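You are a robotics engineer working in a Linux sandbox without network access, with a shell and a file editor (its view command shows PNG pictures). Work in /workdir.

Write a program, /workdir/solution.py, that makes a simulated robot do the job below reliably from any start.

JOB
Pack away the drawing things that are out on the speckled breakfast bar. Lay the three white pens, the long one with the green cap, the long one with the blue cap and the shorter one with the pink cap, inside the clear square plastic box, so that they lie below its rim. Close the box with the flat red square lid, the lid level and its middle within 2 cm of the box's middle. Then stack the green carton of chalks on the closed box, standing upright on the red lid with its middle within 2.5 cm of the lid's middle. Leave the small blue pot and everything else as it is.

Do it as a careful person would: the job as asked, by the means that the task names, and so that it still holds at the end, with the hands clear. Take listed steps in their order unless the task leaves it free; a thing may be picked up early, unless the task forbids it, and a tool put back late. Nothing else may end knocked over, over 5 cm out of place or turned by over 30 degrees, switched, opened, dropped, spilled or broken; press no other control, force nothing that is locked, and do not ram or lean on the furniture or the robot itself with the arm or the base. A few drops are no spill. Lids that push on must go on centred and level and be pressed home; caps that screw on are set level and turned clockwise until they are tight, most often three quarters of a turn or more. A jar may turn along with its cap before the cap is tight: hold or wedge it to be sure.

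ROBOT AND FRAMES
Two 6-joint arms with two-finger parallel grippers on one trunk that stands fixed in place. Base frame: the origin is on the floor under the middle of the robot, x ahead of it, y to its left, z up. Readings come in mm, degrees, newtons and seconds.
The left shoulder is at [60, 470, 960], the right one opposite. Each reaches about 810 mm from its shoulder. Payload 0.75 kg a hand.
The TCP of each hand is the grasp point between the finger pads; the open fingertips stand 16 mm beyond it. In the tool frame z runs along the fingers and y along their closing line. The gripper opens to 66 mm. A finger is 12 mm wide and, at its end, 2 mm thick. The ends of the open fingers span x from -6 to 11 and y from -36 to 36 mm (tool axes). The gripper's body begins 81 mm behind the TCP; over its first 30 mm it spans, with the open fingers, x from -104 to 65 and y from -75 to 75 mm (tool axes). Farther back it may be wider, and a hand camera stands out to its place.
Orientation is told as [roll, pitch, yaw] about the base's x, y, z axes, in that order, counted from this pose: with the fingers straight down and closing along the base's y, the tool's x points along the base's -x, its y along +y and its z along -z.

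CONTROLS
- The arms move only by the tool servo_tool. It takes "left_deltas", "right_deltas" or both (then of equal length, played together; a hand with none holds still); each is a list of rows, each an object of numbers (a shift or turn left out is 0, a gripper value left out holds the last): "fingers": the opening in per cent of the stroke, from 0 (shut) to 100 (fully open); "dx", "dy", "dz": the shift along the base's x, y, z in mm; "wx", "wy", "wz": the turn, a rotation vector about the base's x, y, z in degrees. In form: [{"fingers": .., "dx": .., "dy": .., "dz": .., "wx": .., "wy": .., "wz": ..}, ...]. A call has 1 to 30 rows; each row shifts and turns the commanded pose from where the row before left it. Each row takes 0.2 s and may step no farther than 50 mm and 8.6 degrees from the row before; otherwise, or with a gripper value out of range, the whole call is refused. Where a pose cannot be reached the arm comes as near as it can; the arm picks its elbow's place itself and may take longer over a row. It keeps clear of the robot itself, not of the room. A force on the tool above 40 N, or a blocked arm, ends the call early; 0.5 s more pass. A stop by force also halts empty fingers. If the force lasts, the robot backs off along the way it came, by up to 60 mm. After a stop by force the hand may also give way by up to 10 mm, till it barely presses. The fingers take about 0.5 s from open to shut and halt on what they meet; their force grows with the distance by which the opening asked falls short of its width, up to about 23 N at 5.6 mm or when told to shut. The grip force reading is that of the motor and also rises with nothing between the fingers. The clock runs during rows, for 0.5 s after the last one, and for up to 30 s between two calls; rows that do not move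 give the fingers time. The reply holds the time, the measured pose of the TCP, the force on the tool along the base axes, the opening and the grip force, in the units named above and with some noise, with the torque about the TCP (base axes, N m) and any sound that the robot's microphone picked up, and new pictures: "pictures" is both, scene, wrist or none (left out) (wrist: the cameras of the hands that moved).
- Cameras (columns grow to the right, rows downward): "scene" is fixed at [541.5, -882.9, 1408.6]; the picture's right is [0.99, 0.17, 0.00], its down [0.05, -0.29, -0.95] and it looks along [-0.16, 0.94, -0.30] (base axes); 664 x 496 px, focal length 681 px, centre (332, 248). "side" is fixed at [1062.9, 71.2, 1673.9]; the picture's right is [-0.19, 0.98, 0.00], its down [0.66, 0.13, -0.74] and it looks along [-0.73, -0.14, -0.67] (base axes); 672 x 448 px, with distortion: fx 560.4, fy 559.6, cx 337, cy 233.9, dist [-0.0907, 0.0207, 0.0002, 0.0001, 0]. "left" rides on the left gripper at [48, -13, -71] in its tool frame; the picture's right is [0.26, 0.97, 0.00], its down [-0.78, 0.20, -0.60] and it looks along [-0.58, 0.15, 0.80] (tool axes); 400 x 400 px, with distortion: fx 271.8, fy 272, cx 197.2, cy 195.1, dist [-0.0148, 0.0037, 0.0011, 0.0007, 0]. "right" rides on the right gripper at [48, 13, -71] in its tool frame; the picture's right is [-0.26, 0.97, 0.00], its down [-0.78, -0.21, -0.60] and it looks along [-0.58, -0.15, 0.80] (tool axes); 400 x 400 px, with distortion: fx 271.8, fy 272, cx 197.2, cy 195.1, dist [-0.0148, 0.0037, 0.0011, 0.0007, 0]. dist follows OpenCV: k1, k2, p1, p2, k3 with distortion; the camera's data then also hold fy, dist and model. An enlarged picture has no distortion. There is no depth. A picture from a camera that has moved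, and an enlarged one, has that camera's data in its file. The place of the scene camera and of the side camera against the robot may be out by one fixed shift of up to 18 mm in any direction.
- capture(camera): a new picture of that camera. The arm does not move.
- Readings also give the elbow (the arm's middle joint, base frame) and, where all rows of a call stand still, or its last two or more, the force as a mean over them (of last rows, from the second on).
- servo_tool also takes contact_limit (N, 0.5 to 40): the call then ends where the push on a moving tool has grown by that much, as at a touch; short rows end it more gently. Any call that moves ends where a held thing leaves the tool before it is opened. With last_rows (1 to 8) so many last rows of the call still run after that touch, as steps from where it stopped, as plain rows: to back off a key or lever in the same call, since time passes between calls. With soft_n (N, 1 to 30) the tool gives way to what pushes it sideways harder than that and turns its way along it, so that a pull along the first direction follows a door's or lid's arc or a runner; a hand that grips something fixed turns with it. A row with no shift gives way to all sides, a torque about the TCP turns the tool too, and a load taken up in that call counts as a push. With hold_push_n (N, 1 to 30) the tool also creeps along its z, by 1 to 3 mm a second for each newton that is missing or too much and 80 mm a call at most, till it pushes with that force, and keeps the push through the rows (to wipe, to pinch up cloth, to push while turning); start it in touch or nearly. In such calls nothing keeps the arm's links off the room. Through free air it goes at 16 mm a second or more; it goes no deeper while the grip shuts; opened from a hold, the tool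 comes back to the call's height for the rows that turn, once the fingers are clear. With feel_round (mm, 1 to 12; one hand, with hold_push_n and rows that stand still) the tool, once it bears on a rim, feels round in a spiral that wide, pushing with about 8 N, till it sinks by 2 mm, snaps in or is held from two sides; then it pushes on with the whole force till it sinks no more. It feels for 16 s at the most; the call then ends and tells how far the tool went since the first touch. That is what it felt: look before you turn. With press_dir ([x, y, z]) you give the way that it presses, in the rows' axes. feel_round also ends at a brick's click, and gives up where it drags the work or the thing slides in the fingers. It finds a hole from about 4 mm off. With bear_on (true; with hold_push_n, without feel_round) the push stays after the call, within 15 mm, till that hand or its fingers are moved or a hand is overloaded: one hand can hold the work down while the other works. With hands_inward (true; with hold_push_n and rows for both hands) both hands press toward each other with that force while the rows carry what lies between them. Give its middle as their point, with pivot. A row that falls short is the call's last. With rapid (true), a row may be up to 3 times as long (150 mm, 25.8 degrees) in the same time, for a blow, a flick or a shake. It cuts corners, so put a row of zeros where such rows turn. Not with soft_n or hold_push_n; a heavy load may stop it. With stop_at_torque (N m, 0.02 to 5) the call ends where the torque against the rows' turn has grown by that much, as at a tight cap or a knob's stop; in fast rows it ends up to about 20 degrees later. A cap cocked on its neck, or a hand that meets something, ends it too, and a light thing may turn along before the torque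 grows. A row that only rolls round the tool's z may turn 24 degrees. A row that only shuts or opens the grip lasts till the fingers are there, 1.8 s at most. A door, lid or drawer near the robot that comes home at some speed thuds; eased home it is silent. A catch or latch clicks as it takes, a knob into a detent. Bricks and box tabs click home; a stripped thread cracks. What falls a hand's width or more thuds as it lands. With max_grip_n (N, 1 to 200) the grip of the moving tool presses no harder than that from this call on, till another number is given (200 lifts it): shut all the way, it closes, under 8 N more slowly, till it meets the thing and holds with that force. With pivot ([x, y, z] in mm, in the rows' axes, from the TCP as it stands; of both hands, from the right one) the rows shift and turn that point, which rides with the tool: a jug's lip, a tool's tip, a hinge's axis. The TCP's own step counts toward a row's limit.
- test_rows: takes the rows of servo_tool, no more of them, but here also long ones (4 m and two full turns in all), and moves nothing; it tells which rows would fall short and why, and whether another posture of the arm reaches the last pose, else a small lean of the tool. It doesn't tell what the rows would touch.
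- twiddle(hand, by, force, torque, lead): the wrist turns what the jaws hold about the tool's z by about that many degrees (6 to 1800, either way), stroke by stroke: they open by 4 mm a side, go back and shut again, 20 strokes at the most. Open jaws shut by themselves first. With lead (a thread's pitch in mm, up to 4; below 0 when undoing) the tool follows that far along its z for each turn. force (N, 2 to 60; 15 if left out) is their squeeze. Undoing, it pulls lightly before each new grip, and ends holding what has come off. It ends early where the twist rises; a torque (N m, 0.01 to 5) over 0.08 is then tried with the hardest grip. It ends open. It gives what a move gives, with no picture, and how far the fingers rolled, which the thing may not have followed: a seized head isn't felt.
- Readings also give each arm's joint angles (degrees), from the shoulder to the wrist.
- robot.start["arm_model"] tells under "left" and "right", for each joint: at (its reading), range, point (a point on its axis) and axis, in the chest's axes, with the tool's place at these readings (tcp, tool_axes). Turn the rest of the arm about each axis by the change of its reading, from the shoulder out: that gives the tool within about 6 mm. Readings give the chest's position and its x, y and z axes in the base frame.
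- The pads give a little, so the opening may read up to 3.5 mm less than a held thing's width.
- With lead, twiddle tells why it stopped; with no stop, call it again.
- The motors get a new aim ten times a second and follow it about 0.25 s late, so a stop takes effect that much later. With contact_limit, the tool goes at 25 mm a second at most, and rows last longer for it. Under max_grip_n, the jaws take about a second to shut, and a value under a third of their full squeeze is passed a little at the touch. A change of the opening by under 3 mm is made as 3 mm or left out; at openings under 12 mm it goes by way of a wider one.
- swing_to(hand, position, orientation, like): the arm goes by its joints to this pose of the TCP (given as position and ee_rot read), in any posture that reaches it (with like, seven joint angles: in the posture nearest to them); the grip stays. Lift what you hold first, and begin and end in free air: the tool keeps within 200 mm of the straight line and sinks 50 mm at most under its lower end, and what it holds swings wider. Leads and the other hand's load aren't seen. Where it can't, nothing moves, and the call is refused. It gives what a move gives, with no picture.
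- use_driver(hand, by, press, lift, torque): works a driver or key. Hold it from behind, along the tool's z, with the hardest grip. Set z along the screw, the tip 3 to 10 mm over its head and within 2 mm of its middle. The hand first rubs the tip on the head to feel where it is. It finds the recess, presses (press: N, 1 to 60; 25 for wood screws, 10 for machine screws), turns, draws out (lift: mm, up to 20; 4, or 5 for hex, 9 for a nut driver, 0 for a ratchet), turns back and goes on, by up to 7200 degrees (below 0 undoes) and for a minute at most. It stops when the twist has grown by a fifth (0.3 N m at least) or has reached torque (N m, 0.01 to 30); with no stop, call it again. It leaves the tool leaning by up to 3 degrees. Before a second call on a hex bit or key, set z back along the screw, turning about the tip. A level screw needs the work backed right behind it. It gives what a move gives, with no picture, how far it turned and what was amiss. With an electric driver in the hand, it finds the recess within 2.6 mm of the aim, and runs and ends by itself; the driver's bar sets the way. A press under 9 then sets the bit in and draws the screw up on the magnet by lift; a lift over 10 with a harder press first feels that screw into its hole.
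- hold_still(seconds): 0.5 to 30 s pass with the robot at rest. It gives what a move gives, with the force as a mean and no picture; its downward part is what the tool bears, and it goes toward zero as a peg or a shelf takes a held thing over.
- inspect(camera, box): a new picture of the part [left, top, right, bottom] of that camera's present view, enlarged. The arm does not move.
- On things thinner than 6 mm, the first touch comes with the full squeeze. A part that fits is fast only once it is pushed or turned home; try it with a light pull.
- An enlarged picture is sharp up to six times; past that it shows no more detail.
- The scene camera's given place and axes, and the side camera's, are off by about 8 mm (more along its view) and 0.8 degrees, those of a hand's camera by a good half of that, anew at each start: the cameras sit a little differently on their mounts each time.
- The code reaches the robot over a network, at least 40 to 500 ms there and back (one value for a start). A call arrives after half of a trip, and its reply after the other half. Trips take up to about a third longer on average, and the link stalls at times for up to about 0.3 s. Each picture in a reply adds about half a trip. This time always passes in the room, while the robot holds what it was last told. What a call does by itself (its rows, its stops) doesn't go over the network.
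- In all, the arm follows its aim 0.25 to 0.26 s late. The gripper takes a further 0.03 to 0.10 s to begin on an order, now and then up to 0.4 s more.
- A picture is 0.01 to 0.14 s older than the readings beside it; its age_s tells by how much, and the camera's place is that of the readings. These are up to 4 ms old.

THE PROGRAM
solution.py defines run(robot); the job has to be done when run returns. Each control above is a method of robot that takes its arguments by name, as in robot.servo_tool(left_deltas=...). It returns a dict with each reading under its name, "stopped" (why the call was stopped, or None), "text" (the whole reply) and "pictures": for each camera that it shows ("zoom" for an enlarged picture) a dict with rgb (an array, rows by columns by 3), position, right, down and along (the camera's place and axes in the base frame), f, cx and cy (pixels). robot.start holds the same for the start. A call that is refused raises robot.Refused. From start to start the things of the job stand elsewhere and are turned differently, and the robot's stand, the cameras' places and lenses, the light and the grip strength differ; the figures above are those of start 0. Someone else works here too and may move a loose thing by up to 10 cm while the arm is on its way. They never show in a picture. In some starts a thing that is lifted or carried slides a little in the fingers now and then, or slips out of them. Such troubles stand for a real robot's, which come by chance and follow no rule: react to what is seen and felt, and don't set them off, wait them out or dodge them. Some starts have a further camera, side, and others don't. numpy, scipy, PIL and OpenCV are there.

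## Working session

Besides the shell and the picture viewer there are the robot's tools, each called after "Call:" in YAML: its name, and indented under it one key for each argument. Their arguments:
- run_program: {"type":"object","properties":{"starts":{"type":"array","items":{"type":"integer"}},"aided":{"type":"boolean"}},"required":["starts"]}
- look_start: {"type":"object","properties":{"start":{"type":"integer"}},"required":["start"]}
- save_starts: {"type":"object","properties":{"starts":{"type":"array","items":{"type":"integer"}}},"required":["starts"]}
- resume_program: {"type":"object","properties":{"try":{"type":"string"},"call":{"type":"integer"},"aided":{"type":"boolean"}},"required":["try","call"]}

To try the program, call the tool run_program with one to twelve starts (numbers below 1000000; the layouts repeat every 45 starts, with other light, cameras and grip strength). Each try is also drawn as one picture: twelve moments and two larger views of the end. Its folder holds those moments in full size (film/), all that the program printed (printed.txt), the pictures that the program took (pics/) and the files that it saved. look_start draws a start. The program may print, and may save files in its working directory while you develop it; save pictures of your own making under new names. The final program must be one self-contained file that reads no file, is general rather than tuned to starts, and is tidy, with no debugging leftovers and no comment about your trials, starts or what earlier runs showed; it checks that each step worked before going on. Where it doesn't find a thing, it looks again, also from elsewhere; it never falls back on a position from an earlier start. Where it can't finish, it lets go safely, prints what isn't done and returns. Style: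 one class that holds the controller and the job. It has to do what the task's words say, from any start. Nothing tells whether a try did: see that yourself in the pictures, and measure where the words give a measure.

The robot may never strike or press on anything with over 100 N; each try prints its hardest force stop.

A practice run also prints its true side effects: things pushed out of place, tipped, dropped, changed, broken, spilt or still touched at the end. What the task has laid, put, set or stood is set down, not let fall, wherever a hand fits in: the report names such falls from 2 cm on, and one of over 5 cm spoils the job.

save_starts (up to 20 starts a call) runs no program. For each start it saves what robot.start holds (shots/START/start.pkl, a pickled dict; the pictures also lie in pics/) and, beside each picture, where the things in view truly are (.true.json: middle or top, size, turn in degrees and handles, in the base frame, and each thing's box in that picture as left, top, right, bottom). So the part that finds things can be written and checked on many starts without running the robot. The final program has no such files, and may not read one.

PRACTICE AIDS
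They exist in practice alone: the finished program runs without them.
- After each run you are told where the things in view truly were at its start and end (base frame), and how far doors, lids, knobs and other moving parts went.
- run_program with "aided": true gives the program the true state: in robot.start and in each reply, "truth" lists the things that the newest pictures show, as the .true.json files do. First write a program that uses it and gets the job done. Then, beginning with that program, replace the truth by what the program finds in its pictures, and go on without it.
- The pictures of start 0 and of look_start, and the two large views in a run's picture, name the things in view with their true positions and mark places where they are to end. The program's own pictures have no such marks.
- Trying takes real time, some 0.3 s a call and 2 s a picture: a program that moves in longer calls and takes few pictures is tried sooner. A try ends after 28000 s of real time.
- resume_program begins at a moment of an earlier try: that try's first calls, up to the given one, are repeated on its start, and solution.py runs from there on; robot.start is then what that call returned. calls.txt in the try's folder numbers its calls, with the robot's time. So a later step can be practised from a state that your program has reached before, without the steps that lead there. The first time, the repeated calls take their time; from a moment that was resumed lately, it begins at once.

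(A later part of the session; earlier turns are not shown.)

```bash
cd /workdir; ls; wc -l src/*; cat build.sh
```

```text
__pycache__
ba.py
base.py
base2.py
build.sh
dev.py
dev1.py
ds.py
ed.py
fing.py
fingdata.pkl
fit.py
j_all.py
j_lid.py
j_pens.py
kin.py
lag.pkl
lg.py
lib.py
main.py
mont.py
off.py
pics
replay.py
runs
shots
solution.py
src
start0
sv.py
t_box.py
t_box2.py
t_col.py
t_det.py
t_f.py
t_fing.py
t_fing2.py
t_lag.py
t_lag2.py
t_lag3.py
t_lay.py
t_map.py
t_path.py
t_plan.py
t_plan2.py
t_plan3.py
t_prep.py
t_rev.py
t_rev2.py
t_shape.py
t_v.py
t_w.py
v
  163 src/a_head.py
  351 src/b_kin.py
  290 src/c_map.py
  369 src/d_find.py
  265 src/e_job.py
  108 src/f_lid.py
   92 src/g_carton.py
    3 src/z_tail.py
 1641 total
#!/bin/bash
# usage: build.sh [jobfile]   (with a job file, dev.py is appended too)
cd /workdir; cat src/*.py > main.py; cp main.py solution.py
if [ -n "$1" ]; then cat dev.py $1 >> solution.py; fi
python3 -m py_compile solution.py
```

```bash
cd /workdir; cat src/a_head.py src/b_kin.py
```

```text
"""Pack three pens into a clear box, close it with its lid and stand a carton on top.

The arms' readings are off by degrees, so every hand picture is placed against a map of the
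bar's speckles. That calibrates the arms and gives the places of all things in one frame, in
which the bar's top lies at z = BAR. Lengths are in mm, angles in degrees, poses 4 x 4 matrices.
"""
from types import SimpleNamespace as Record

import cv2
import numpy as np
from scipy.linalg import block_diag
from scipy.spatial.transform import Rotation

HANDS = ("left", "right")
MIRROR = {"left": -1.0, "right": 1.0}
OTHER = {"left": "right", "right": "left"}
UP = np.array([0.0, 0.0, 1.0])
TOOL_DOWN = np.diag([-1.0, 1.0, -1.0])
TOOL_IN_FLANGE = np.array([[0.0, 0.0, 1.0], [0.0, 1.0, 0.0], [-1.0, 0.0, 0.0]])
UPPER_ARM, ELBOW_OFFSET, FOREARM, WRIST = 300.0, 59.55, 300.0, 199.7
JOINT_LOW = np.array([-160.0, -70.0, 24.0, -168.0, 14.0, -168.0])
JOINT_HIGH = np.array([160.0, 64.0, 166.0, 168.0, 120.0, 168.0])
JOINT_COST = np.array([1.0, 1.0, 0.8, 0.5, 0.6, 0.35])
REST = np.array([25.0, -38.0, 102.0, 0.0, 105.0, 0.0])
FRICTION = np.array([0.17, 0.5, 0.4, 0.1, 0.22, 0.2])
FRICTION_PER_TORQUE = np.array([0.0, 0.085, 0.0, 0.0, 0.0, 0.0])
SAG = np.array([0.0, 0.21, 0.1, 0.7, 0.5, 0.0])
STROKE, TIP, FINGER_MIDDLE = 66.0, 16.0, 3.0

BAR = 910.0
MAP_ORIGIN, MAP_SHAPE = np.array([150.0, -700.0]), (800, 1300)
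PATCH = 13
WORK_MIDDLE, WORK_REACH = np.array([520.0, 0.0]), np.array([280.0, 470.0])

PENS = {"green": (135.0, 13.0, 38.0), "blue": (135.0, 13.0, 38.0), "pink": (96.0, 14.0, 27.0)}
BOX, BOX_HEIGHT, BOX_WALL, BOX_CORNER, BOX_TAPER = 150.0, 70.0, 3.0, 11.5, 3.5
LID, PLATE, PLUG, PLUG_DEPTH = 156.0, 7.5, 136.0, 5.5
POT, POT_HEIGHT = 100.0, 50.0
CARTON = np.array([88.0, 39.0, 180.0])
THINGS = ("lid", "carton", "box", *PENS)
LID_BITE, LID_SLOPE, CARTON_GRIP = 22.0, 2.4, 12.0
LEVEL, LOOSE = np.diag([1, 1, 0.001, 0.001, 0.001, 0.7]), np.diag([1, 1, 0.7, 0.6, 0.6, 0.7])
IN_GRIP = np.diag([10.0, 1.5, 10.0, 2.0, 8.0, 1.5])
PATIENCE = 12
SWELL = {"red": (-0.4, 0.2), "white": (0.6, 0.6)}
HALVES = {"box": np.array([BOX, BOX, BOX_HEIGHT]) / 2, "lid": np.array([LID, LID, PLATE + PLUG_DEPTH]) / 2,
          "pot": np.array([POT, POT, POT_HEIGHT]) / 2, "carton": CARTON / 2,
          **{name: np.array([length, width, width]) / 2 for name, (length, width, _) in PENS.items()}}


class Trouble(Exception):
    """A step cannot go on as it was planned."""


def about(axis, angle):
    """Rotations about a coordinate axis (0, 1 or 2) by any array of angles."""
    a = np.radians(np.asarray(angle, float))
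    i, j = (axis + 1) % 3, (axis + 2) % 3
    m = np.zeros(a.shape + (3, 3))
    m[..., axis, axis] = 1.0
    m[..., i, i] = m[..., j, j] = np.cos(a)
    m[..., j, i] = np.sin(a)
    m[..., i, j] = -np.sin(a)
    return m


def turn(vector):
    flat = Rotation.from_rotvec(np.radians(vector).reshape(-1, 3)).as_matrix()
    return flat.reshape(np.shape(vector) + (3,))


def turn_of(matrix):
    flat = Rotation.from_matrix(matrix.reshape(-1, 3, 3)).as_rotvec(degrees=True)
    return flat.reshape(matrix.shape[:-1])


def pose(position=(0.0, 0.0, 0.0), rotation=np.eye(3)):
    position, rotation = np.asarray(position, float), np.asarray(rotation, float)
    t = np.zeros(np.broadcast_shapes(position.shape[:-1], rotation.shape[:-2]) + (4, 4))
    t[..., :3, :3], t[..., :3, 3], t[..., 3, 3] = rotation, position, 1.0
    return t


def moved(t, shift, spin=None):
    """The pose shifted, and turned about its own origin, along the base's axes."""
    rotation = t[..., :3, :3] if spin is None else turn(spin) @ t[..., :3, :3]
    return pose(t[..., :3, 3] + shift, rotation)


def offset(a, b):
    """The shift and the turn that take pose a to pose b, as six numbers."""
    spin = turn_of(b[..., :3, :3] @ np.swapaxes(a[..., :3, :3], -1, -2))
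    return np.concatenate([b[..., :3, 3] - a[..., :3, 3], spin], -1)


def carry(t, points):
    """Points given in the frame of t, in the frame that t is given in."""
    return points @ np.swapaxes(t[..., :3, :3], -1, -2) + t[..., None, :3, 3]


def grid(*axes):
    return np.stack(np.meshgrid(*axes, indexing="ij"), -1).reshape(-1, len(axes)).astype(float)


def unit(v):
    return v / np.linalg.norm(v, axis=-1, keepdims=True)


def heading(angle):
    return about(2, angle)[..., 0]


def yaw_of(t):
    return np.degrees(np.arctan2(t[..., 1, 0], t[..., 0, 0]))


def wrap(angle, period):
    return (angle + period / 2) % period - period / 2


def ramp(value, low, high):
    return np.clip((value - low) / (high - low), 0, 1)


def corners(half):
    return grid(*([-h, h] for h in half))


def blur(image, sigma):
    return cv2.GaussianBlur(image, (0, 0), sigma)


def shrink(mask, size):
    return cv2.erode(mask.astype(np.uint8), np.ones((size, size), np.uint8)) > 0


class Packer:
    """The controller of both arms and the job."""

    def __init__(self, robot):
        self.robot = robot
        self.reading = dict(robot.start)
        self.random = np.random.default_rng(1)
        self.shoulder, self.command, self.given_mount = {}, {}, {}
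        for hand in HANDS:
            joint = robot.start["arm_model"][hand]["point"][1]
            self.shoulder[hand] = np.add(robot.start["chest position"], joint)
            self.command[hand] = self.read_pose(hand)
            self.given_mount[hand] = np.linalg.inv(self.command[hand]) @ self.camera_pose(
                robot.start["pictures"][hand])
        self.arm_error = {hand: np.zeros(21) for hand in HANDS}
        self.slack = {hand: np.zeros(6) for hand in HANDS}
        self.drift, self.held = dict.fromkeys(HANDS), dict.fromkeys(HANDS)
        self.tint = dict.fromkeys(HANDS, (0.06, -0.21))
        self.bar_shift = 0.0
        self.edge = 250.0
        self.map = None
        self.things = {}
        self.packed, self.lost = set(), set()
        self.looked_from = {hand: [] for hand in HANDS}
        self.way_out = dict.fromkeys(HANDS)
        self.box_pushed = np.zeros(3)
        self.fences = {}
    # ------------------------------------------------------------------ kinematics

    def chain(self, hand, q):
        """The tool's pose as read, and a point on and the axis of every joint."""
        q, m = np.asarray(q, float), MIRROR[hand]
        waist = about(2, m * q[..., 0])
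        upper = waist @ about(1, q[..., 1])
        fore = upper @ about(1, q[..., 2] - 90)
        bent = fore @ about(0, m * q[..., 3]) @ about(1, q[..., 4])
        flange = bent @ about(0, m * q[..., 5])
        elbow = self.shoulder[hand] + upper @ [ELBOW_OFFSET, 0, UPPER_ARM]
        wrist = elbow + FOREARM * fore[..., 0]
        shoulder = np.broadcast_to(self.shoulder[hand], elbow.shape)
        points = np.stack([shoulder, shoulder, elbow, wrist, wrist, wrist], -2)
        axes = np.stack([m * waist[..., 2], upper[..., 1], fore[..., 1], m * fore[..., 0],
                         bent[..., 1], m * flange[..., 0]], -2)
        return pose(wrist + WRIST * flange[..., 0], flange @ TOOL_IN_FLANGE), points, axes

    def inverse(self, hand, t):
        """Joint angles with the wrist bent forward; out of reach, the elbow comes out below 0."""
        m, upper = MIRROR[hand], np.hypot(UPPER_ARM, ELBOW_OFFSET)
        w = t[..., :3, 3] - WRIST * t[..., :3, 2] - self.shoulder[hand]
        far = np.linalg.norm(w, axis=-1)
        azimuth = np.degrees(np.arctan2(w[..., 1], w[..., 0]))
        rise = np.degrees(np.arcsin(w[..., 2] / far))
        above, below = (np.degrees(np.arccos(np.clip((a * a + far * far - b * b) / (2 * a * far), -1, 1)))
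                        for a, b in ((upper, FOREARM), (FOREARM, upper)))
        shoulder = np.degrees(np.arctan2(UPPER_ARM, ELBOW_OFFSET)) - rise - above
        elbow = 90 - shoulder - rise + below
        fore = about(2, azimuth) @ about(1, shoulder + elbow - 90)
        r = np.swapaxes(fore, -1, -2) @ t[..., :3, :3] @ TOOL_IN_FLANGE.T
        wrist = np.degrees([np.arctan2(r[..., 1, 0], -r[..., 2, 0]), np.arccos(np.clip(r[..., 0, 0], -1, 1)),
                            np.arctan2(r[..., 0, 1], r[..., 0, 2])])
        elbow = np.where(far < upper + FOREARM, elbow, -1.0)
        return np.stack([m * azimuth, shoulder, elbow, m * wrist[0], wrist[1], m * wrist[2]], -1)

    def weight_torque(self, hand, q):
        t, points, axes = self.chain(hand, q)
        elbow, wrist = points[..., 2, :], points[..., 3, :]
        links = ((0.3 * points[..., 0, :] + 0.7 * elbow, 0.8, 2), ((elbow + wrist) / 2, 0.75, 3),
                 (wrist + 80 * t[..., :3, 2] - 10 * t[..., :3, 0], 0.75, 6))
        torque = np.zeros(np.shape(q))
        for centre, mass, n in links:
            moment = np.cross(centre[..., None, :] - points[..., :n, :], -9.81e-3 * mass * UP)
            torque[..., :n] += np.sum(moment * axes[..., :n, :], -1)
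        return torque

    def joint_error(self, hand, q, error):
        """How far the joints truly are from their readings: an offset, and bending under weight."""
        return error[:6] + error[6:12] * self.weight_torque(hand, q)

    def mount(self, hand, error=None):
        """The pose of the hand's camera in the tool's frame."""
        error = self.arm_error[hand] if error is None else error
        return moved(self.given_mount[hand], error[15:18], error[18:21])

    def model_tool(self, hand, q, error):
        t = self.chain(hand, q + self.joint_error(hand, q, error))[0]
        return moved(t, error[12:15] + self.bar_shift * UP)

    def local_drift(self, hand, q):
        """What the hand's last picture added to the arm model; it fades away from there."""
        if self.drift[hand] is None:
            return np.zeros(np.shape(q))
        at, drift = self.drift[hand]
        return drift * np.exp(-np.sum(((q - at) * JOINT_COST / 45) ** 2, -1))[..., None]

    def tool_at(self, hand, q):
        """Where the fingers truly are at these joint readings."""
        drift = self.local_drift(hand, q)
        return moved(self.model_tool(hand, q, self.arm_error[hand]), drift[..., :3], drift[..., 3:])

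    def joints_for(self, hand, tool):
        """The joint readings at which the fingers truly are at this pose."""
        error = self.arm_error[hand]
        q = self.inverse(hand, tool) - error[:6]
        for _ in range(2):
            drift = self.local_drift(hand, q)
            bare = moved(tool, -drift[..., :3] - error[12:15] - self.bar_shift * UP, -drift[..., 3:])
            q = self.inverse(hand, bare) - self.joint_error(hand, q, error)
        return q

    @staticmethod
    def leeway(q):
        """Degrees left to the nearest end of the joints' working ranges."""
        return np.minimum(q - JOINT_LOW, JOINT_HIGH - q).min(-1)

    def read_pose(self, hand):
        rotation = Rotation.from_euler("xyz", self.reading[hand + "_ee_rot"], degrees=True).as_matrix()
        return pose(self.reading[hand + "_position"], rotation @ TOOL_DOWN)

    def joints(self, hand):
        coarse = np.delete(np.array(self.reading[hand + "_joint angles"], float), 2)
        fine = self.inverse(hand, self.read_pose(hand))
        return fine if np.abs(fine - coarse).max() < 0.6 else coarse

    def tool(self, hand):
        return self.tool_at(hand, self.joints(hand))

    def gap(self, hand):
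        return float(self.reading[hand + "_finger_gap"])

    # ------------------------------------------------------------------ clearance

    @staticmethod
    def finger_points(gap, side, depths):
        """Points round one finger at these depths (0 is its tip, 1 its widest part)."""
        s, across, outer = grid(depths, [0, 0.5, 1], [0, 1]).T
        x = (-2 - (26 - 8 * outer) * s) * (1 - across) + (8 + (23 - 8 * outer) * s) * across
        return np.c_[x, side * (gap / 2 + 7 * s + outer * (2 + 23 * s)), TIP - 71 * s]

    def hand_points(self, hand, gap):
        """Balls (x, y, z, radius) in the tool's frame that cover the hand."""
        fingers = np.vstack([self.finger_points(gap, side, np.linspace(0, 1, 13)) for side in (-1, 1)])
        parts = [(fingers, (TIP - fingers[:, 2]) / 70),
                 (grid([-22, 0, 22], [-gap / 2 - 30, gap / 2 + 30], [-68]), 2),
                 (grid([-15, 15], np.linspace(-68, 68, 11), [-88, -99]), 8),
                 (np.array([[53, 14 * MIRROR[hand], -76], [35, 14 * MIRROR[hand], -82]]), 16),
                 (grid([-90, -65], [-11, 11], [-103, -122]), 18),
                 (grid([-35, 0], [0], [-125, -160]), 36)]
        return np.vstack([np.c_[points, np.broadcast_to(radius, len(points))] for points, radius in parts])

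    def arm_blocks(self, hand):
        """Name -> pose and half sizes of blocks that cover an arm as it stands."""
        tool, (_, points, axes) = self.tool(hand), self.chain(hand, self.joints(hand))
        parts = {"fingertips": ([3, 0, 0], [14, self.gap(hand) / 2 + 13, 16]),
                 "fingers": ([3, 0, -48], [28, self.gap(hand) / 2 + 30, 32]),
                 "rail": ([0, 0, -93], [22, 76, 13]), "palm": ([-18, 0, -102], [88, 32, 40]),
                 "wrist": ([0, 0, -185], [42, 42, 55])}
        blocks = {name: (tool @ pose(middle), np.array(half)) for name, (middle, half) in parts.items()}
        for name, a, b, size in (("upper arm", points[0], points[2], 60), ("forearm", points[2], points[3], 42)):
            frame = np.c_[unit(b - a), axes[2], np.cross(unit(b - a), axes[2])]
            blocks[name] = (pose((a + b) / 2, frame), np.array([UPPER_ARM / 2 + 35, size, size]))
        return blocks

    def thing_blocks(self, skip=()):
        for hand, load in self.held.items():
            if load:
                self.things[load.name] = self.tool(hand) @ load.pose
        return {name: (t, HALVES[name]) for name, t in self.things.items() if name not in skip}

    @staticmethod
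    def block_distance(points, t, half, rounding=0.0):
        """The signed distance from a block, whose upright edges may be rounded."""
        d = np.abs((points - t[:3, 3]) @ t[:3, :3]) - half
        x, y, z = d[..., 0] + rounding, d[..., 1] + rounding, d[..., 2]
        side = np.hypot(np.maximum(x, 0), np.maximum(y, 0)) + np.minimum(np.maximum(x, y), 0) - rounding
        return np.hypot(np.maximum(side, 0), np.maximum(z, 0)) + np.minimum(np.maximum(side, z), 0)

    def box_distance(self, points, inside):
        """The distance from the box taken as solid or, for what goes inside, as a well."""
        t, half = self.things["box"], HALVES["box"]
        outer = self.block_distance(points, t, half, BOX_CORNER)
        if not inside:
            return outer
        shaft = -self.block_distance(points, t, half + [-BOX_WALL, -BOX_WALL, 1000], BOX_CORNER - BOX_WALL)
        above = points[..., 2] - t[2, 3] - half[2]
        shaft += BOX_TAPER * np.minimum(above, 0) / BOX_HEIGHT
        return np.where(above > 0, np.maximum(outer, np.hypot(np.maximum(shaft, 0), above)), shaft)

    @staticmethod
    def rod_distance(points, a, b):
        along, rel = (b - a)[..., None, :], points - a[..., None, :]
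        s = np.clip(np.sum(rel * along, -1) / np.sum(along * along, -1), 0, 1)
        return np.linalg.norm(rel - s[..., None] * along, axis=-1)

    def clearance(self, hand, q, gap=None, skip=(), low=False, inside=False, load=None, alone=False):
        """The least distance of the arm and its load from everything else, per row of joints.

        With low, the fingertips and the load may come down to the bar; with inside, into the box.
        With alone, the other arm is left out.
        """
        q = np.atleast_2d(q)
        if len(q) == 0:
            return np.zeros(0)
        if len(q) > 400:
            return np.concatenate([self.clearance(hand, part, gap, skip, low, inside, load, alone)
                                   for part in np.array_split(q, len(q) // 400 + 1)])
        tool, joints = self.tool_at(hand, q), self.chain(hand, q)[1]
        balls = self.hand_points(hand, self.gap(hand) if gap is None else gap)
        may_be_low = balls[:, 2] > -25
        load = load or self.held[hand]
        if load:
            points = carry(load.pose, grid(*(np.linspace(-h, h, 2 + int(h / 10)) for h in HALVES[load.name])))
            balls = np.vstack([balls, np.c_[points, np.zeros(len(points))]])
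            may_be_low, skip = np.r_[may_be_low, np.ones(len(points), bool)], (*skip, load.name)
        own = carry(tool, balls[:, :3])
        shoulder, elbow, wrist = joints[:, 0], joints[:, 2], joints[:, 3]
        to_self = np.minimum(self.rod_distance(own, shoulder - 90 * UP, shoulder - 60 * UP) - 85,
                             self.rod_distance(own, shoulder, elbow) - 45)
        to_forearm = self.rod_distance(own, elbow, 0.3 * elbow + 0.7 * wrist) - 22
        least = (np.minimum(to_self, 3 * to_forearm - 2 * balls[:, 3]) - balls[:, 3]).min(-1)
        s = np.linspace(0, 1, 7)[:, None]
        links = [elbow[:, None] * (1 - s) + end[:, None] * s for end in (wrist, (shoulder + elbow) / 2)]
        points = np.concatenate([own] + links, 1)
        radius = np.r_[balls[:, 3], np.full(2 * len(s), 42.0)]
        blocks = {"bar": (pose([self.edge + 600, 0, BAR - 300]), [600, 1500, 300]),
                  "stand": (pose([-40, 0, 735]), [190, 650, 100]), "mast": (pose([-195, 0, 1200]), [45, 45, 400]),
                  **self.fences, **self.thing_blocks(skip), **({} if alone else self.arm_blocks(OTHER[hand]))}
        for name, (t, half) in blocks.items():
            d = (self.box_distance(points, inside) if name == "box" else self.block_distance(points, t, half)) - radius
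            if name == "bar" and low:
                d[:, :len(balls)] += 30 * may_be_low
            least = np.minimum(least, d.min(-1))
        return least

    # ------------------------------------------------------------------ motion

    def call(self, control, **arguments):
        try:
            reply = getattr(self.robot, control)(**arguments)
        except self.robot.Refused as refusal:
            raise Trouble(f"{control} was refused: {refusal}") from refusal
        self.reading.update(reply)
        return reply

    def send(self, hand, poses, **options):
        """Command a list of poses, one a row; False where the arm stopped or fell short."""
        for first in range(0, len(poses), 30):
            part = np.array([self.command[hand], *poses[first:first + 30]])
            rows = [dict(zip(("dx", "dy", "dz", "wx", "wy", "wz"), map(float, step)))
                    for step in offset(part[:-1], part[1:])]
            reply = self.call("servo_tool", **{hand + "_deltas": rows}, **options)
            self.command[hand] = part[-1]
            if reply["stopped"] or "out of reach" in reply["text"]:
                self.command[hand], self.slack[hand] = self.read_pose(hand), np.zeros(6)
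                return False
        return True

    def follow(self, hand, path, step=30.0):
        """Go through joint readings, leading each joint by what its friction holds back."""
        path = np.vstack([self.joints(hand), path])
        fine = np.vstack([np.linspace(a, b, 8, endpoint=False) for a, b in zip(path, path[1:])] + [path[-1]])
        tools = self.chain(hand, fine)[0]
        moves = offset(tools[:-1], tools[1:])
        effort = np.maximum.reduce([np.linalg.norm(moves[:, :3], axis=1) / step,
                                    np.linalg.norm(moves[:, 3:], axis=1) / min(6.5, step / 3.5),
                                    np.abs(np.diff(fine, axis=0)).max(1) / 7]) + 1e-9
        total = np.r_[0, np.cumsum(effort)]
        rows = int(np.ceil(total[-1]))
        ease = [0.4, 0.7] if rows > 3 else []
        marks = np.cumsum([0, *ease, *np.ones(rows - len(ease) // 2), *ease[::-1]])
        qs = np.stack([np.interp(marks * total[-1] / marks[-1], total, joint) for joint in fine.T], -1)
        slack = [self.slack[hand]]
        for change in np.diff(qs, axis=0):
            slack.append(np.clip(slack[-1] + change / 0.15, -1, 1))
        torque = self.weight_torque(hand, qs)
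        lag = SAG * torque - np.array(slack) * (FRICTION + FRICTION_PER_TORQUE * np.abs(torque))
        aims, last = self.chain(hand, qs - lag)[0], self.command[hand]
        aims = pose(aims[:, :3, 3] + last[:3, 3] - aims[0, :3, 3], aims[:, :3, :3] @ aims[0, :3, :3].T @ last[:3, :3])
        poses = []
        for t in aims[1:]:
            move = offset(last, t)
            n = int(max(np.linalg.norm(move[:3]) / 48, np.linalg.norm(move[3:]) / 8.3)) + 1
            poses += [moved(last, move[:3] * k / n, move[3:] * k / n) for k in range(1, n + 1)]
            last = t
        self.slack[hand] = slack[-1]
        if not self.send(hand, poses + [last]):
            raise Trouble(f"the {hand} arm was stopped on its way")

    def settle(self, hand, tool, within, tries):
        """Trim the joints till the fingers are at this pose or get no nearer; returns the distance left."""
        before = np.inf
        for attempt in range(tries + 1):
            miss = offset(self.tool(hand), tool)
            left = max(np.linalg.norm(miss[:3]), 1.3 * np.linalg.norm(miss[3:]))
            if left < within * (1 + 0.15 * attempt) or attempt == tries or left > max(0.8 * before, 3):
                return left
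            before = left
            self.follow(hand, self.joints_for(hand, tool), step=10)

    def line(self, hand, start, end, spacing=12.0):
        """Joint readings along a straight move of the tool."""
        move = offset(start, end)
        n = int(max(np.linalg.norm(move[:3]), 3 * np.linalg.norm(move[3:])) / spacing) + 1
        s = np.linspace(0, 1, n + 1)[1:, None]
        return self.joints_for(hand, moved(start, s * move[:3], s * move[3:]))

    def slide(self, hand, tool, step=15.0):
        """Move the tool straight to a pose."""
        path = self.line(hand, self.tool(hand), tool)
        jumps = np.abs(np.diff(np.vstack([self.joints(hand), path]), axis=0))
        if self.leeway(path).min() < -5 or jumps.max() > 40:
            raise Trouble(f"the {hand} arm cannot move straight to there")
        self.follow(hand, path, step)

    def route(self, hand, goal, margin, straight):
        """Joint readings along a free way, or None; with straight, the tool moves in straight lines."""
        start = self.joints(hand)
        ends = np.minimum(self.clearance(hand, [start, goal]), margin)
        tips = self.tool_at(hand, np.array([start, goal]))

        def path_through(stops):
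            path = [start[None]]
            for a, b in zip(stops, stops[1:]):
                if straight:
                    q = self.line(hand, *self.tool_at(hand, np.array([a, b])))
                    if self.leeway(q).min() < -3 or np.abs(np.diff(np.vstack([a, q, b]), axis=0)).max() > 25:
                        return None
                else:
                    q = np.linspace(a, b, int(np.abs((b - a) * JOINT_COST).max() / 2) + 2)[1:]
                away = np.linalg.norm(self.tool_at(hand, q)[:, None, :3, 3] - tips[:, :3, 3], axis=-1)
                if np.any(self.clearance(hand, q) < np.minimum(margin, (ends - 2 + 0.12 * away).min(-1))):
                    return None
                path.append(q)
            return np.vstack(path)[1:]

        path = path_through([start, goal])
        if path is not None:
            return path
        shifts = self.random.uniform([-130, -60, 0], [20, 60, 190], (180, 1, 3)) * self.random.uniform(0.2, 1, (180, 1, 1))
        shifts[:60, :, :2] *= 0.15
        share = self.random.uniform(0, 0.4, (180, 2, 1)) * [[1], [-1]] + [[0], [1]]
        share[::3] = [[0], [1]]
        base, move = (start + share * (goal - start)).reshape(-1, 6), share.reshape(-1, 1) * offset(*tips)
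        tools = moved(tips[0], move[:, :3], move[:, 3:]) if straight else self.tool_at(hand, base)
        vias = self.joints_for(hand, moved(tools, np.repeat(shifts, 2, 1).reshape(-1, 3)))
        vias = np.clip(vias, np.minimum(JOINT_LOW + 2, base), np.maximum(JOINT_HIGH - 2, base)).reshape(-1, 2, 6)
        if not straight:
            vias = np.concatenate([vias, [[(1 - a) * start + a * REST, (1 - b) * goal + b * REST]
                                          for a, b in grid([0.3, 0.6, 1], [0.3, 0.6, 1])]])
        vias = vias[self.clearance(hand, vias.reshape(-1, 6)).reshape(-1, 2).min(-1) > 0.8 * margin]
        ways = sorted((np.array([start, *via, goal]) for via in vias),
                      key=lambda way: np.linalg.norm(np.diff(way, axis=0) * JOINT_COST, axis=1).sum())
        return next((path for path in map(path_through, ways) if path is not None), None)

    def withdraw(self, hand):
        """Take a hand that is among things back out the way it was meant to leave."""
        tool, self.way_out[hand] = self.way_out[hand], None
        if tool is not None:
            self.slide(hand, tool, 12)

    def travel(self, hand, goal):
        """Go to these joint readings round everything; a load is carried slowly, and level if it can be."""
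        self.withdraw(hand)
        loaded = self.held[hand] is not None
        for straight, margin in [(True, 18), (True, 10)] * loaded + [(False, 22), (False, 11)]:
            path = self.route(hand, goal, margin, straight)
            if path is not None:
                return self.follow(hand, path, 20.0 if loaded else 35.0)
        raise Trouble(f"the {hand} arm has no free way")

    def rest(self, hand):
        if np.abs(self.joints(hand) - REST).max() > 6:
            self.travel(hand, REST)

    def set_gap(self, hand, gap, force=200.0):
        if abs(self.gap(hand) - gap) > 1:
            rows = [{"fingers": float(np.clip(100 * gap / STROKE, 0, 100))}, {"dx": 0.0}]
            self.call("servo_tool", **{hand + "_deltas": rows}, max_grip_n=force)
```

```bash
cd /workdir; cat src/c_map.py
```

```text
    # ------------------------------------------------------------------ pictures and the map

    @staticmethod
    def camera_pose(picture):
        axes = np.array([picture["right"], picture["down"], picture["along"]], float).T
        return pose(picture["position"], Rotation.from_matrix(axes).as_matrix())

    @staticmethod
    def lens(picture):
        return np.array([[picture["f"], 0, picture["cx"]], [0, picture.get("fy", picture["f"]), picture["cy"]],
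                         [0, 0, 1]], float)

    def make_view(self, hand, picture):
        """A hand's picture without distortion, placed by the arm model."""
        lens, rgb = self.lens(picture), np.ascontiguousarray(picture["rgb"], np.uint8)
        if "dist" in picture:
            maps = cv2.initUndistortRectifyMap(lens, np.array(picture["dist"], float), None, lens,
                                               rgb.shape[1::-1], cv2.CV_32FC1)
            rgb = cv2.remap(rgb, *maps, cv2.INTER_CUBIC, borderMode=cv2.BORDER_REPLICATE)
        view = Record(hand=hand, rgb=rgb, lens=lens, q=self.joints(hand), gap=self.gap(hand), placed=False)
        view.pose = self.tool_at(hand, view.q) @ self.mount(hand)
        view.open, view.blocks = self.open_part(view), self.arm_blocks(OTHER[hand])
        return view

    def open_part(self, view):
        """Where the picture is not covered by its own fingers."""
        covered = np.zeros(view.rgb.shape[:2], np.uint8)
        eye = Record(pose=self.mount(view.hand), lens=view.lens)
        for side in (-1, 1):
            pixels = self.project(eye, self.finger_points(view.gap, side, [0, 0.5, 0.9]))
            cv2.fillConvexPoly(covered, cv2.convexHull(np.int32(np.clip(pixels, -3000, 3000))), 1)
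        return shrink(covered == 0, 7)

    @staticmethod
    def project(view, points):
        c = carry(np.linalg.inv(view.pose), np.atleast_2d(points))
        return (c @ view.lens.T)[..., :2] / np.maximum(c[..., 2:], 1.0)

    @staticmethod
    def sample(image, pixels):
        """The image's values at these pixels; 0 outside it."""
        columns, rows = np.moveaxis(np.int32(np.clip(np.round(pixels), -1, image.shape[1::-1])), -1, 0)
        return np.pad(image, [(0, 1), (0, 1)] + [(0, 0)] * (image.ndim - 2))[rows, columns]

    @staticmethod
    def pixel_rates(view, points):
        """How the points' pixels change with a shift of the points (n x 2 x 3)."""
        c = (points - view.pose[:3, 3]) @ view.pose[:3, :3]
        rates = view.lens[:2, :2] @ (np.eye(2, 3) - c[:, :2, None] / c[:, 2:, None] * UP) / c[:, 2:, None]
        return rates @ view.pose[:3, :3].T

    @staticmethod
    def pose_rates(rates, points, origin):
        """Rates against a shift of points, widened by those against a turn about an origin."""
        return np.concatenate([rates, np.radians(np.cross((points - origin)[:, None], rates))], -1)

    @staticmethod
    def cast(view, pixels, height=BAR):
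        """Where the rays through these pixels meet a level plane."""
        rays = np.c_[pixels, np.ones(len(pixels))] @ np.linalg.inv(view.lens).T @ view.pose[:3, :3].T
        return view.pose[:3, 3] + rays * (height - view.pose[2, 3]) / np.minimum(rays[:, 2:], -1e-3)

    @staticmethod
    def map_points(cells, height=BAR):
        return np.c_[cells + MAP_ORIGIN, np.full(len(cells), height)]

    def from_above(self, view, image, height=BAR):
        """An image of the view's size, laid onto the map's grid at this height."""
        plane = np.c_[[0, 1, 0], [1, 0, 0], np.r_[MAP_ORIGIN, height] - view.pose[:3, 3]]
        return cv2.warpPerspective(image, view.lens @ view.pose[:3, :3].T @ plane, MAP_SHAPE[::-1],
                                   flags=cv2.INTER_LINEAR | cv2.WARP_INVERSE_MAP)

    def sharpness(self, view, height=BAR):
        """Per pixel, how many pixels cover a mm of a level plane there; 0 where it isn't seen."""
        rows, columns = np.indices(view.rgb.shape[:2], np.float32)
        down = -view.pose[2, :3] @ np.linalg.inv(view.lens)
        dip = np.maximum(down[0] * columns + down[1] * rows + down[2], 0)
        return (view.lens[0, 0] * dip ** 1.5 / max(view.pose[2, 3] - height, 1.0)).astype(np.float32)

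    def speckles(self, view):
        """The view's fine pattern on the map's grid, and how far to trust it in each cell."""
        grey = view.rgb.astype(np.float32).mean(-1)
        spots = self.cast(view, grid(*(np.arange(2, n, 4) for n in grey.shape))[:, ::-1])
        covered = self.hidden(view.pose[:3, 3], spots, {**self.thing_blocks(), **view.blocks})
        covered = np.kron(covered.reshape(len(grey) // 4, -1), np.ones((4, 4), bool))
        usable = shrink(view.open & ~covered & (blur(grey, 2.5) > 45), 5)
        usable[:2], usable[-2:], usable[:, :2], usable[:, -2:] = False, False, False, False
        trust = self.from_above(view, self.sharpness(view) * usable)
        seen = shrink(trust > 0.36, 5).astype(np.float32)
        grey = blur(self.from_above(view, grey), 0.9)
        mean = blur(grey * seen, 4) / (blur(seen, 4) + 1e-3)
        pattern = np.clip((grey - mean) / (mean + 10), -0.3, 0.3) * seen
        lively = shrink(cv2.blur(np.abs(pattern), (11, 11)) > 0.018, 7)
        return Record(pattern=pattern, trust=np.minimum(trust, 1.3) * seen * lively)

    def match(self, a, b, radius, most=70):
        """Cells of pattern a and the cells of pattern b that show the same speckles."""
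        both = shrink((a.trust > 0) & (b.trust > 0), 2 * PATCH - 7)
        rim = PATCH + radius + 1
        cells = rim + np.argwhere(both[rim:-rim:5, rim:-rim:5]) * 5
        if len(cells) < 30:
            return np.zeros((0, 2)), np.zeros((0, 2))
        spacing = max(10.0, np.sqrt(25 * len(cells) / most) * 1.15)
        cells = self.random.permutation(cells)
        cells = cells[np.unique(cells // spacing, axis=0, return_index=True)[1]]
        pairs = []
        for r, c in cells:
            patch = a.pattern[r - PATCH:r + PATCH + 1, c - PATCH:c + PATCH + 1]
            score = cv2.matchTemplate(b.pattern[r - rim:r + rim + 1, c - rim:c + rim + 1] + self.grain(rim),
                                      patch, cv2.TM_CCOEFF_NORMED)
            _, best, _, (j, i) = cv2.minMaxLoc(score)
            if best > 0.5 and 0 < min(i, j) and max(i, j) < len(score) - 1:
                sides = score[[i - 1, i + 1], j], score[i, [j - 1, j + 1]]
                part = [(high - low) / (4 * best - 2 * low - 2 * high + 1e-9) for low, high in sides]
                pairs.append([r, c, r + i - radius - 1 + part[0], c + j - radius - 1 + part[1]])
        pairs = np.array(pairs, float).reshape(-1, 4)
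        if len(pairs) >= 10:
            good = cv2.findHomography(pairs[:, :2], pairs[:, 2:], cv2.RANSAC, 1.2 + radius / 40)[1]
            if good is not None and good.sum() >= 10:
                pairs = pairs[good[:, 0] > 0]
                return pairs[:, :2], pairs[:, 2:]
        return np.zeros((0, 2)), np.zeros((0, 2))

    @staticmethod
    def grain(rim):
        """A faint checkerboard, which keeps blank stretches from matching everything."""
        return (np.indices((2 * rim + 1,) * 2).sum(0) % 2 * 0.004).astype(np.float32)

    def tie_views(self, views, radius, same_hand=False):
        """Pixels of pairs of views that show the same spots of the bar."""
        patterns = [self.speckles(view) for view in views]
        coarse = np.array([p.trust[::10, ::10].ravel() > 0 for p in patterns], float)
        shared, pairs = coarse @ coarse.T, set()
        for i, view in enumerate(views):
            for hand in [view.hand] if same_hand else HANDS:
                near = [j for j in np.argsort(-shared[i]) if j != i and views[j].hand == hand]
                pairs |= {(min(i, j), max(i, j)) for j in near[:3]}
        ties = []
        for i, j in sorted(pairs):
            a, b = self.match(patterns[i], patterns[j], radius, 50)
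            if len(a):
                ties.append((i, j, self.project(views[i], self.map_points(a)),
                             self.project(views[j], self.map_points(b))))
        return ties

    @staticmethod
    def find_steps(image, pixels, normals, reach):
        """How far along each normal the image falls most steeply, and by how much."""
        along = np.arange(-reach - 1.5, reach + 1.6, 0.5)[:, None, None]
        aside = np.array([-1.5, -0.5, 0.5, 1.5])[:, None] * (normals[:, None, None, ::-1] * [1, -1])
        spots = np.float32(pixels[:, None, None] + along * normals[:, None, None] + aside)
        profile = cv2.remap(image, spots.reshape(len(pixels), -1, 2), None, cv2.INTER_LINEAR,
                            borderMode=cv2.BORDER_REPLICATE).reshape(spots.shape[:3]).mean(-1)
        fall = profile[:, :-4] - profile[:, 4:]
        best = 1 + (fall[:, 1:-1] * (1 - 0.3 * np.abs(along[3:-3, 0, 0]) / reach)).argmax(1)
        low, top, high = (fall[np.arange(len(fall)), best + k] for k in (-1, 0, 1))
        part = np.clip((high - low) / np.maximum(4 * top - 2 * low - 2 * high, 1e-6), -1, 1)
        return (best - 1 + part) / 2 - reach, top

    def finger_edges(self, hand, views):
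        """Points on the open fingers' outline, and where the hand's pictures show that outline."""
        own = [view for view in views if view.hand == hand]
        light = np.sort([view.rgb.max(-1) for view in own], 0)[-3:].mean(0).astype(np.float32)
        eye, found = Record(pose=self.mount(hand), lens=own[0].lens), []
        for side in (-1, 1):
            body = self.project(eye, [FINGER_MIDDLE, side * (STROKE / 2 + 3), 4])[0]
            for start, run in (([-1.9, 0, 0], [9.9, 0, 0]), ([-1.9, 0, 0], [-14.5, 4, -40]), ([8, 2, 0], [3.3, 6.6, -16])):
                points = (start + np.linspace(0.2, 0.85, 8)[:, None] * run + [0, STROKE / 2, TIP]) * [1, side, 1]
                pixels = self.project(eye, points)
                normal = unit(pixels[-1] - pixels[0])[::-1] * [1, -1]
                normals = np.tile(normal * np.sign(normal @ (pixels[0] - body)), (len(points), 1))
                shift, fall = self.find_steps(-light, pixels, normals, 9)
                good = (fall > 15) & (np.abs(pixels - 200).max(1) < 188)
                found.append(np.c_[points, pixels + shift[:, None] * normals, normals][good])
        return eye, np.vstack(found)

    def adjust(self, views, ties, fingers):
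        """Fit the views' poses and the arms' errors together to the tied pixels and the fingers' edges."""
        n = 6 * len(views)
        spread = np.r_[[2.5] * 6, 0.01, 0.12, 0.15, 0.8, 0.8, 0.3, [2.0] * 3, [6.0] * 3, [1.0] * 3]
        spread = np.r_[spread, spread, 15.0]
        for _ in range(8):
            normal, pull = np.zeros((n + 43, n + 43)), np.zeros(n + 43)

            def add(columns, rates, miss):
                normal[np.ix_(columns, columns)] += rates.T @ rates
                pull[columns] -= rates.T @ miss

            add(n + np.arange(43), np.diag(1 / spread),
                np.r_[self.arm_error["left"], self.arm_error["right"], self.bar_shift] / spread)
            for i, j, here, there in ties:
                a, b = views[i], views[j]
                spots = self.cast(a, here)
                rays, rates = spots - a.pose[:3, 3], self.pixel_rates(b, spots)
                sliding = rates @ (np.eye(3) - rays[:, :, None] / rays[:, 2:, None] * UP)
                rates = np.concatenate([self.pose_rates(sliding, spots, a.pose[:3, 3]),
                                        -self.pose_rates(rates, spots, b.pose[:3, 3])], -1)
                miss = self.project(b, spots) - there
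                size = np.linalg.norm(miss, axis=1, keepdims=True)
                weight = 1 / np.sqrt(0.3 + 0.6 * size * np.minimum(1, size / (np.median(size) + 0.1)) ** 2)
                add(np.r_[6 * i:6 * i + 6, 6 * j:6 * j + 6], (rates * weight[..., None]).reshape(-1, 12),
                    (miss * weight).ravel())
            for k, hand in enumerate(HANDS):
                own = [i for i, view in enumerate(views) if view.hand == hand]
                q, error = np.array([views[i].q for i in own]), self.arm_error[hand]
                model, *others = (self.model_tool(hand, q, e) @ self.mount(hand, e)
                                  for e in error + 0.01 * np.eye(22, 21, -1))
                rates = np.stack([offset(model, other) / 0.01 for other in others], -1)
                for i, t, rate in zip(own, model, rates):
                    miss = offset(t, views[i].pose)
                    weight = 1 / np.array([0.7] * 3 + [0.14] * 3)
                    weight /= np.sqrt(max(1.0, np.linalg.norm(miss * weight) / 6))
                    add(np.r_[6 * i:6 * i + 6, n + 21 * k:n + 21 * k + 21, n + 42],
                        np.c_[np.eye(6), -rate, -rate[:, 14]] * weight[:, None], miss * weight)
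                if fingers:
                    eye, edges = fingers[hand]
                    eye.pose, (points, pixels, normals) = self.mount(hand), np.split(edges, [3, 5], 1)
                    rates = -self.pose_rates(self.pixel_rates(eye, points), points, eye.pose[:3, 3])
                    miss = np.sum((self.project(eye, points) - pixels) * normals, 1)
                    weight = 1 / np.sqrt(2 + miss ** 2)
                    add(n + 21 * k + np.arange(15, 21), np.sum(rates * (normals * weight[:, None])[..., None], 1),
                        miss * weight)
            step = np.linalg.solve(normal, pull)
            for view, change in zip(views, step[:n].reshape(-1, 6)):
                view.pose = moved(view.pose, change[:3], change[3:])
            self.arm_error["left"] += step[n:n + 21]
            self.arm_error["right"] += step[n + 21:n + 42]
            self.bar_shift += step[-1]

    def build_map(self, views):
        """Calibrate both arms on these views and merge them into the map of the bar."""
        for radius, same_hand in ((45, True), (45, False), (5, False)):
            ties = self.tie_views(views, radius, same_hand)
            self.adjust(views, ties, {hand: self.finger_edges(hand, views) for hand in HANDS if radius < 10})
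        tints = {hand: [] for hand in HANDS}
        for i, view in enumerate(views):
            pixels = [tie[2 + tie[:2].index(i)] for tie in ties if i in tie[:2]]
            view.placed, view.open = sum(map(len, pixels)) >= 30, self.open_part(view)
            if view.placed:
                tints[view.hand].append(self.sample(self.chroma(view, 3.0), np.vstack(pixels)))
        if min(map(len, tints.values())) < 3:
            raise Trouble("the hands' pictures do not show enough of the bar")
        self.tint = {hand: np.median(np.vstack(tints[hand]), 0) for hand in HANDS}
        self.merge_views(views)

    def merge_views(self, views):
        """Lay the views over each other; the bar's front edge is where they stop agreeing."""
        total, weight, power, alone = np.zeros((4, *MAP_SHAPE), np.float32)
        for seen in (self.speckles(view) for view in views if view.placed):
            share = seen.trust ** 3
            total, weight = total + share * seen.pattern, weight + share
            power, alone = power + share * seen.pattern ** 2, alone + (share * seen.pattern) ** 2
        self.map = Record(pattern=total / (weight + 1e-4), trust=weight)
        agreement = blur(total ** 2 - alone, 2) / (blur(weight * power - alone, 2) + 1e-5)
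        bar = cv2.morphologyEx(np.uint8(agreement > 0.6), cv2.MORPH_OPEN, np.ones((25, 25), np.uint8))
        self.edge = MAP_ORIGIN[0] + np.argmax(bar.sum(1) > 70) + 2

    def place_view(self, view):
        """Correct a view's pose against the map; returns on how many spots, 0 if it failed."""
        expected, prior = view.pose, np.diag(1 / np.array([3.0] * 3 + [0.6] * 3) ** 2)
        for radius in (24, 4):
            here, there = self.match(self.speckles(view), self.map, radius)
            if len(here) == 0:
                view.pose = expected
                return 0
            pixels, spots = self.project(view, self.map_points(here)), self.map_points(there)
            for _ in range(5):
                rates = -self.pose_rates(self.pixel_rates(view, spots), spots, view.pose[:3, 3])
                miss = self.project(view, spots) - pixels
                scale = np.linalg.norm(rates[:, :, :3], axis=(1, 2))[:, None]
                weight = 1 / np.sqrt(0.3 + (0.3 * scale) ** 2 + 0.3 * np.linalg.norm(miss, axis=1, keepdims=True))
                rates, miss = (rates * weight[..., None]).reshape(-1, 6), (miss * weight).ravel()
                step = np.linalg.solve(rates.T @ rates + prior,
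                                       -rates.T @ miss - prior @ offset(expected, view.pose))
                view.pose = moved(view.pose, step[:3], step[3:])
        return len(here)

    def snap(self, hand):
        """Take a hand's picture and, with the map, learn from it where the hand truly is."""
        view = self.make_view(hand, self.call("capture", camera=hand)["pictures"][hand])
        matches = 0 if self.map is None else self.place_view(view)
        if matches:
            view.placed = True
            model = self.model_tool(hand, view.q, self.arm_error[hand])
            self.drift[hand] = (view.q, offset(model, view.pose @ np.linalg.inv(self.mount(hand))))
            seen = self.speckles(view)
            new = (self.map.trust < 0.1) & (seen.trust > 0.5) & (matches >= 25)
            self.map.pattern[new], self.map.trust[new] = seen.pattern[new], seen.trust[new]
        return view
```

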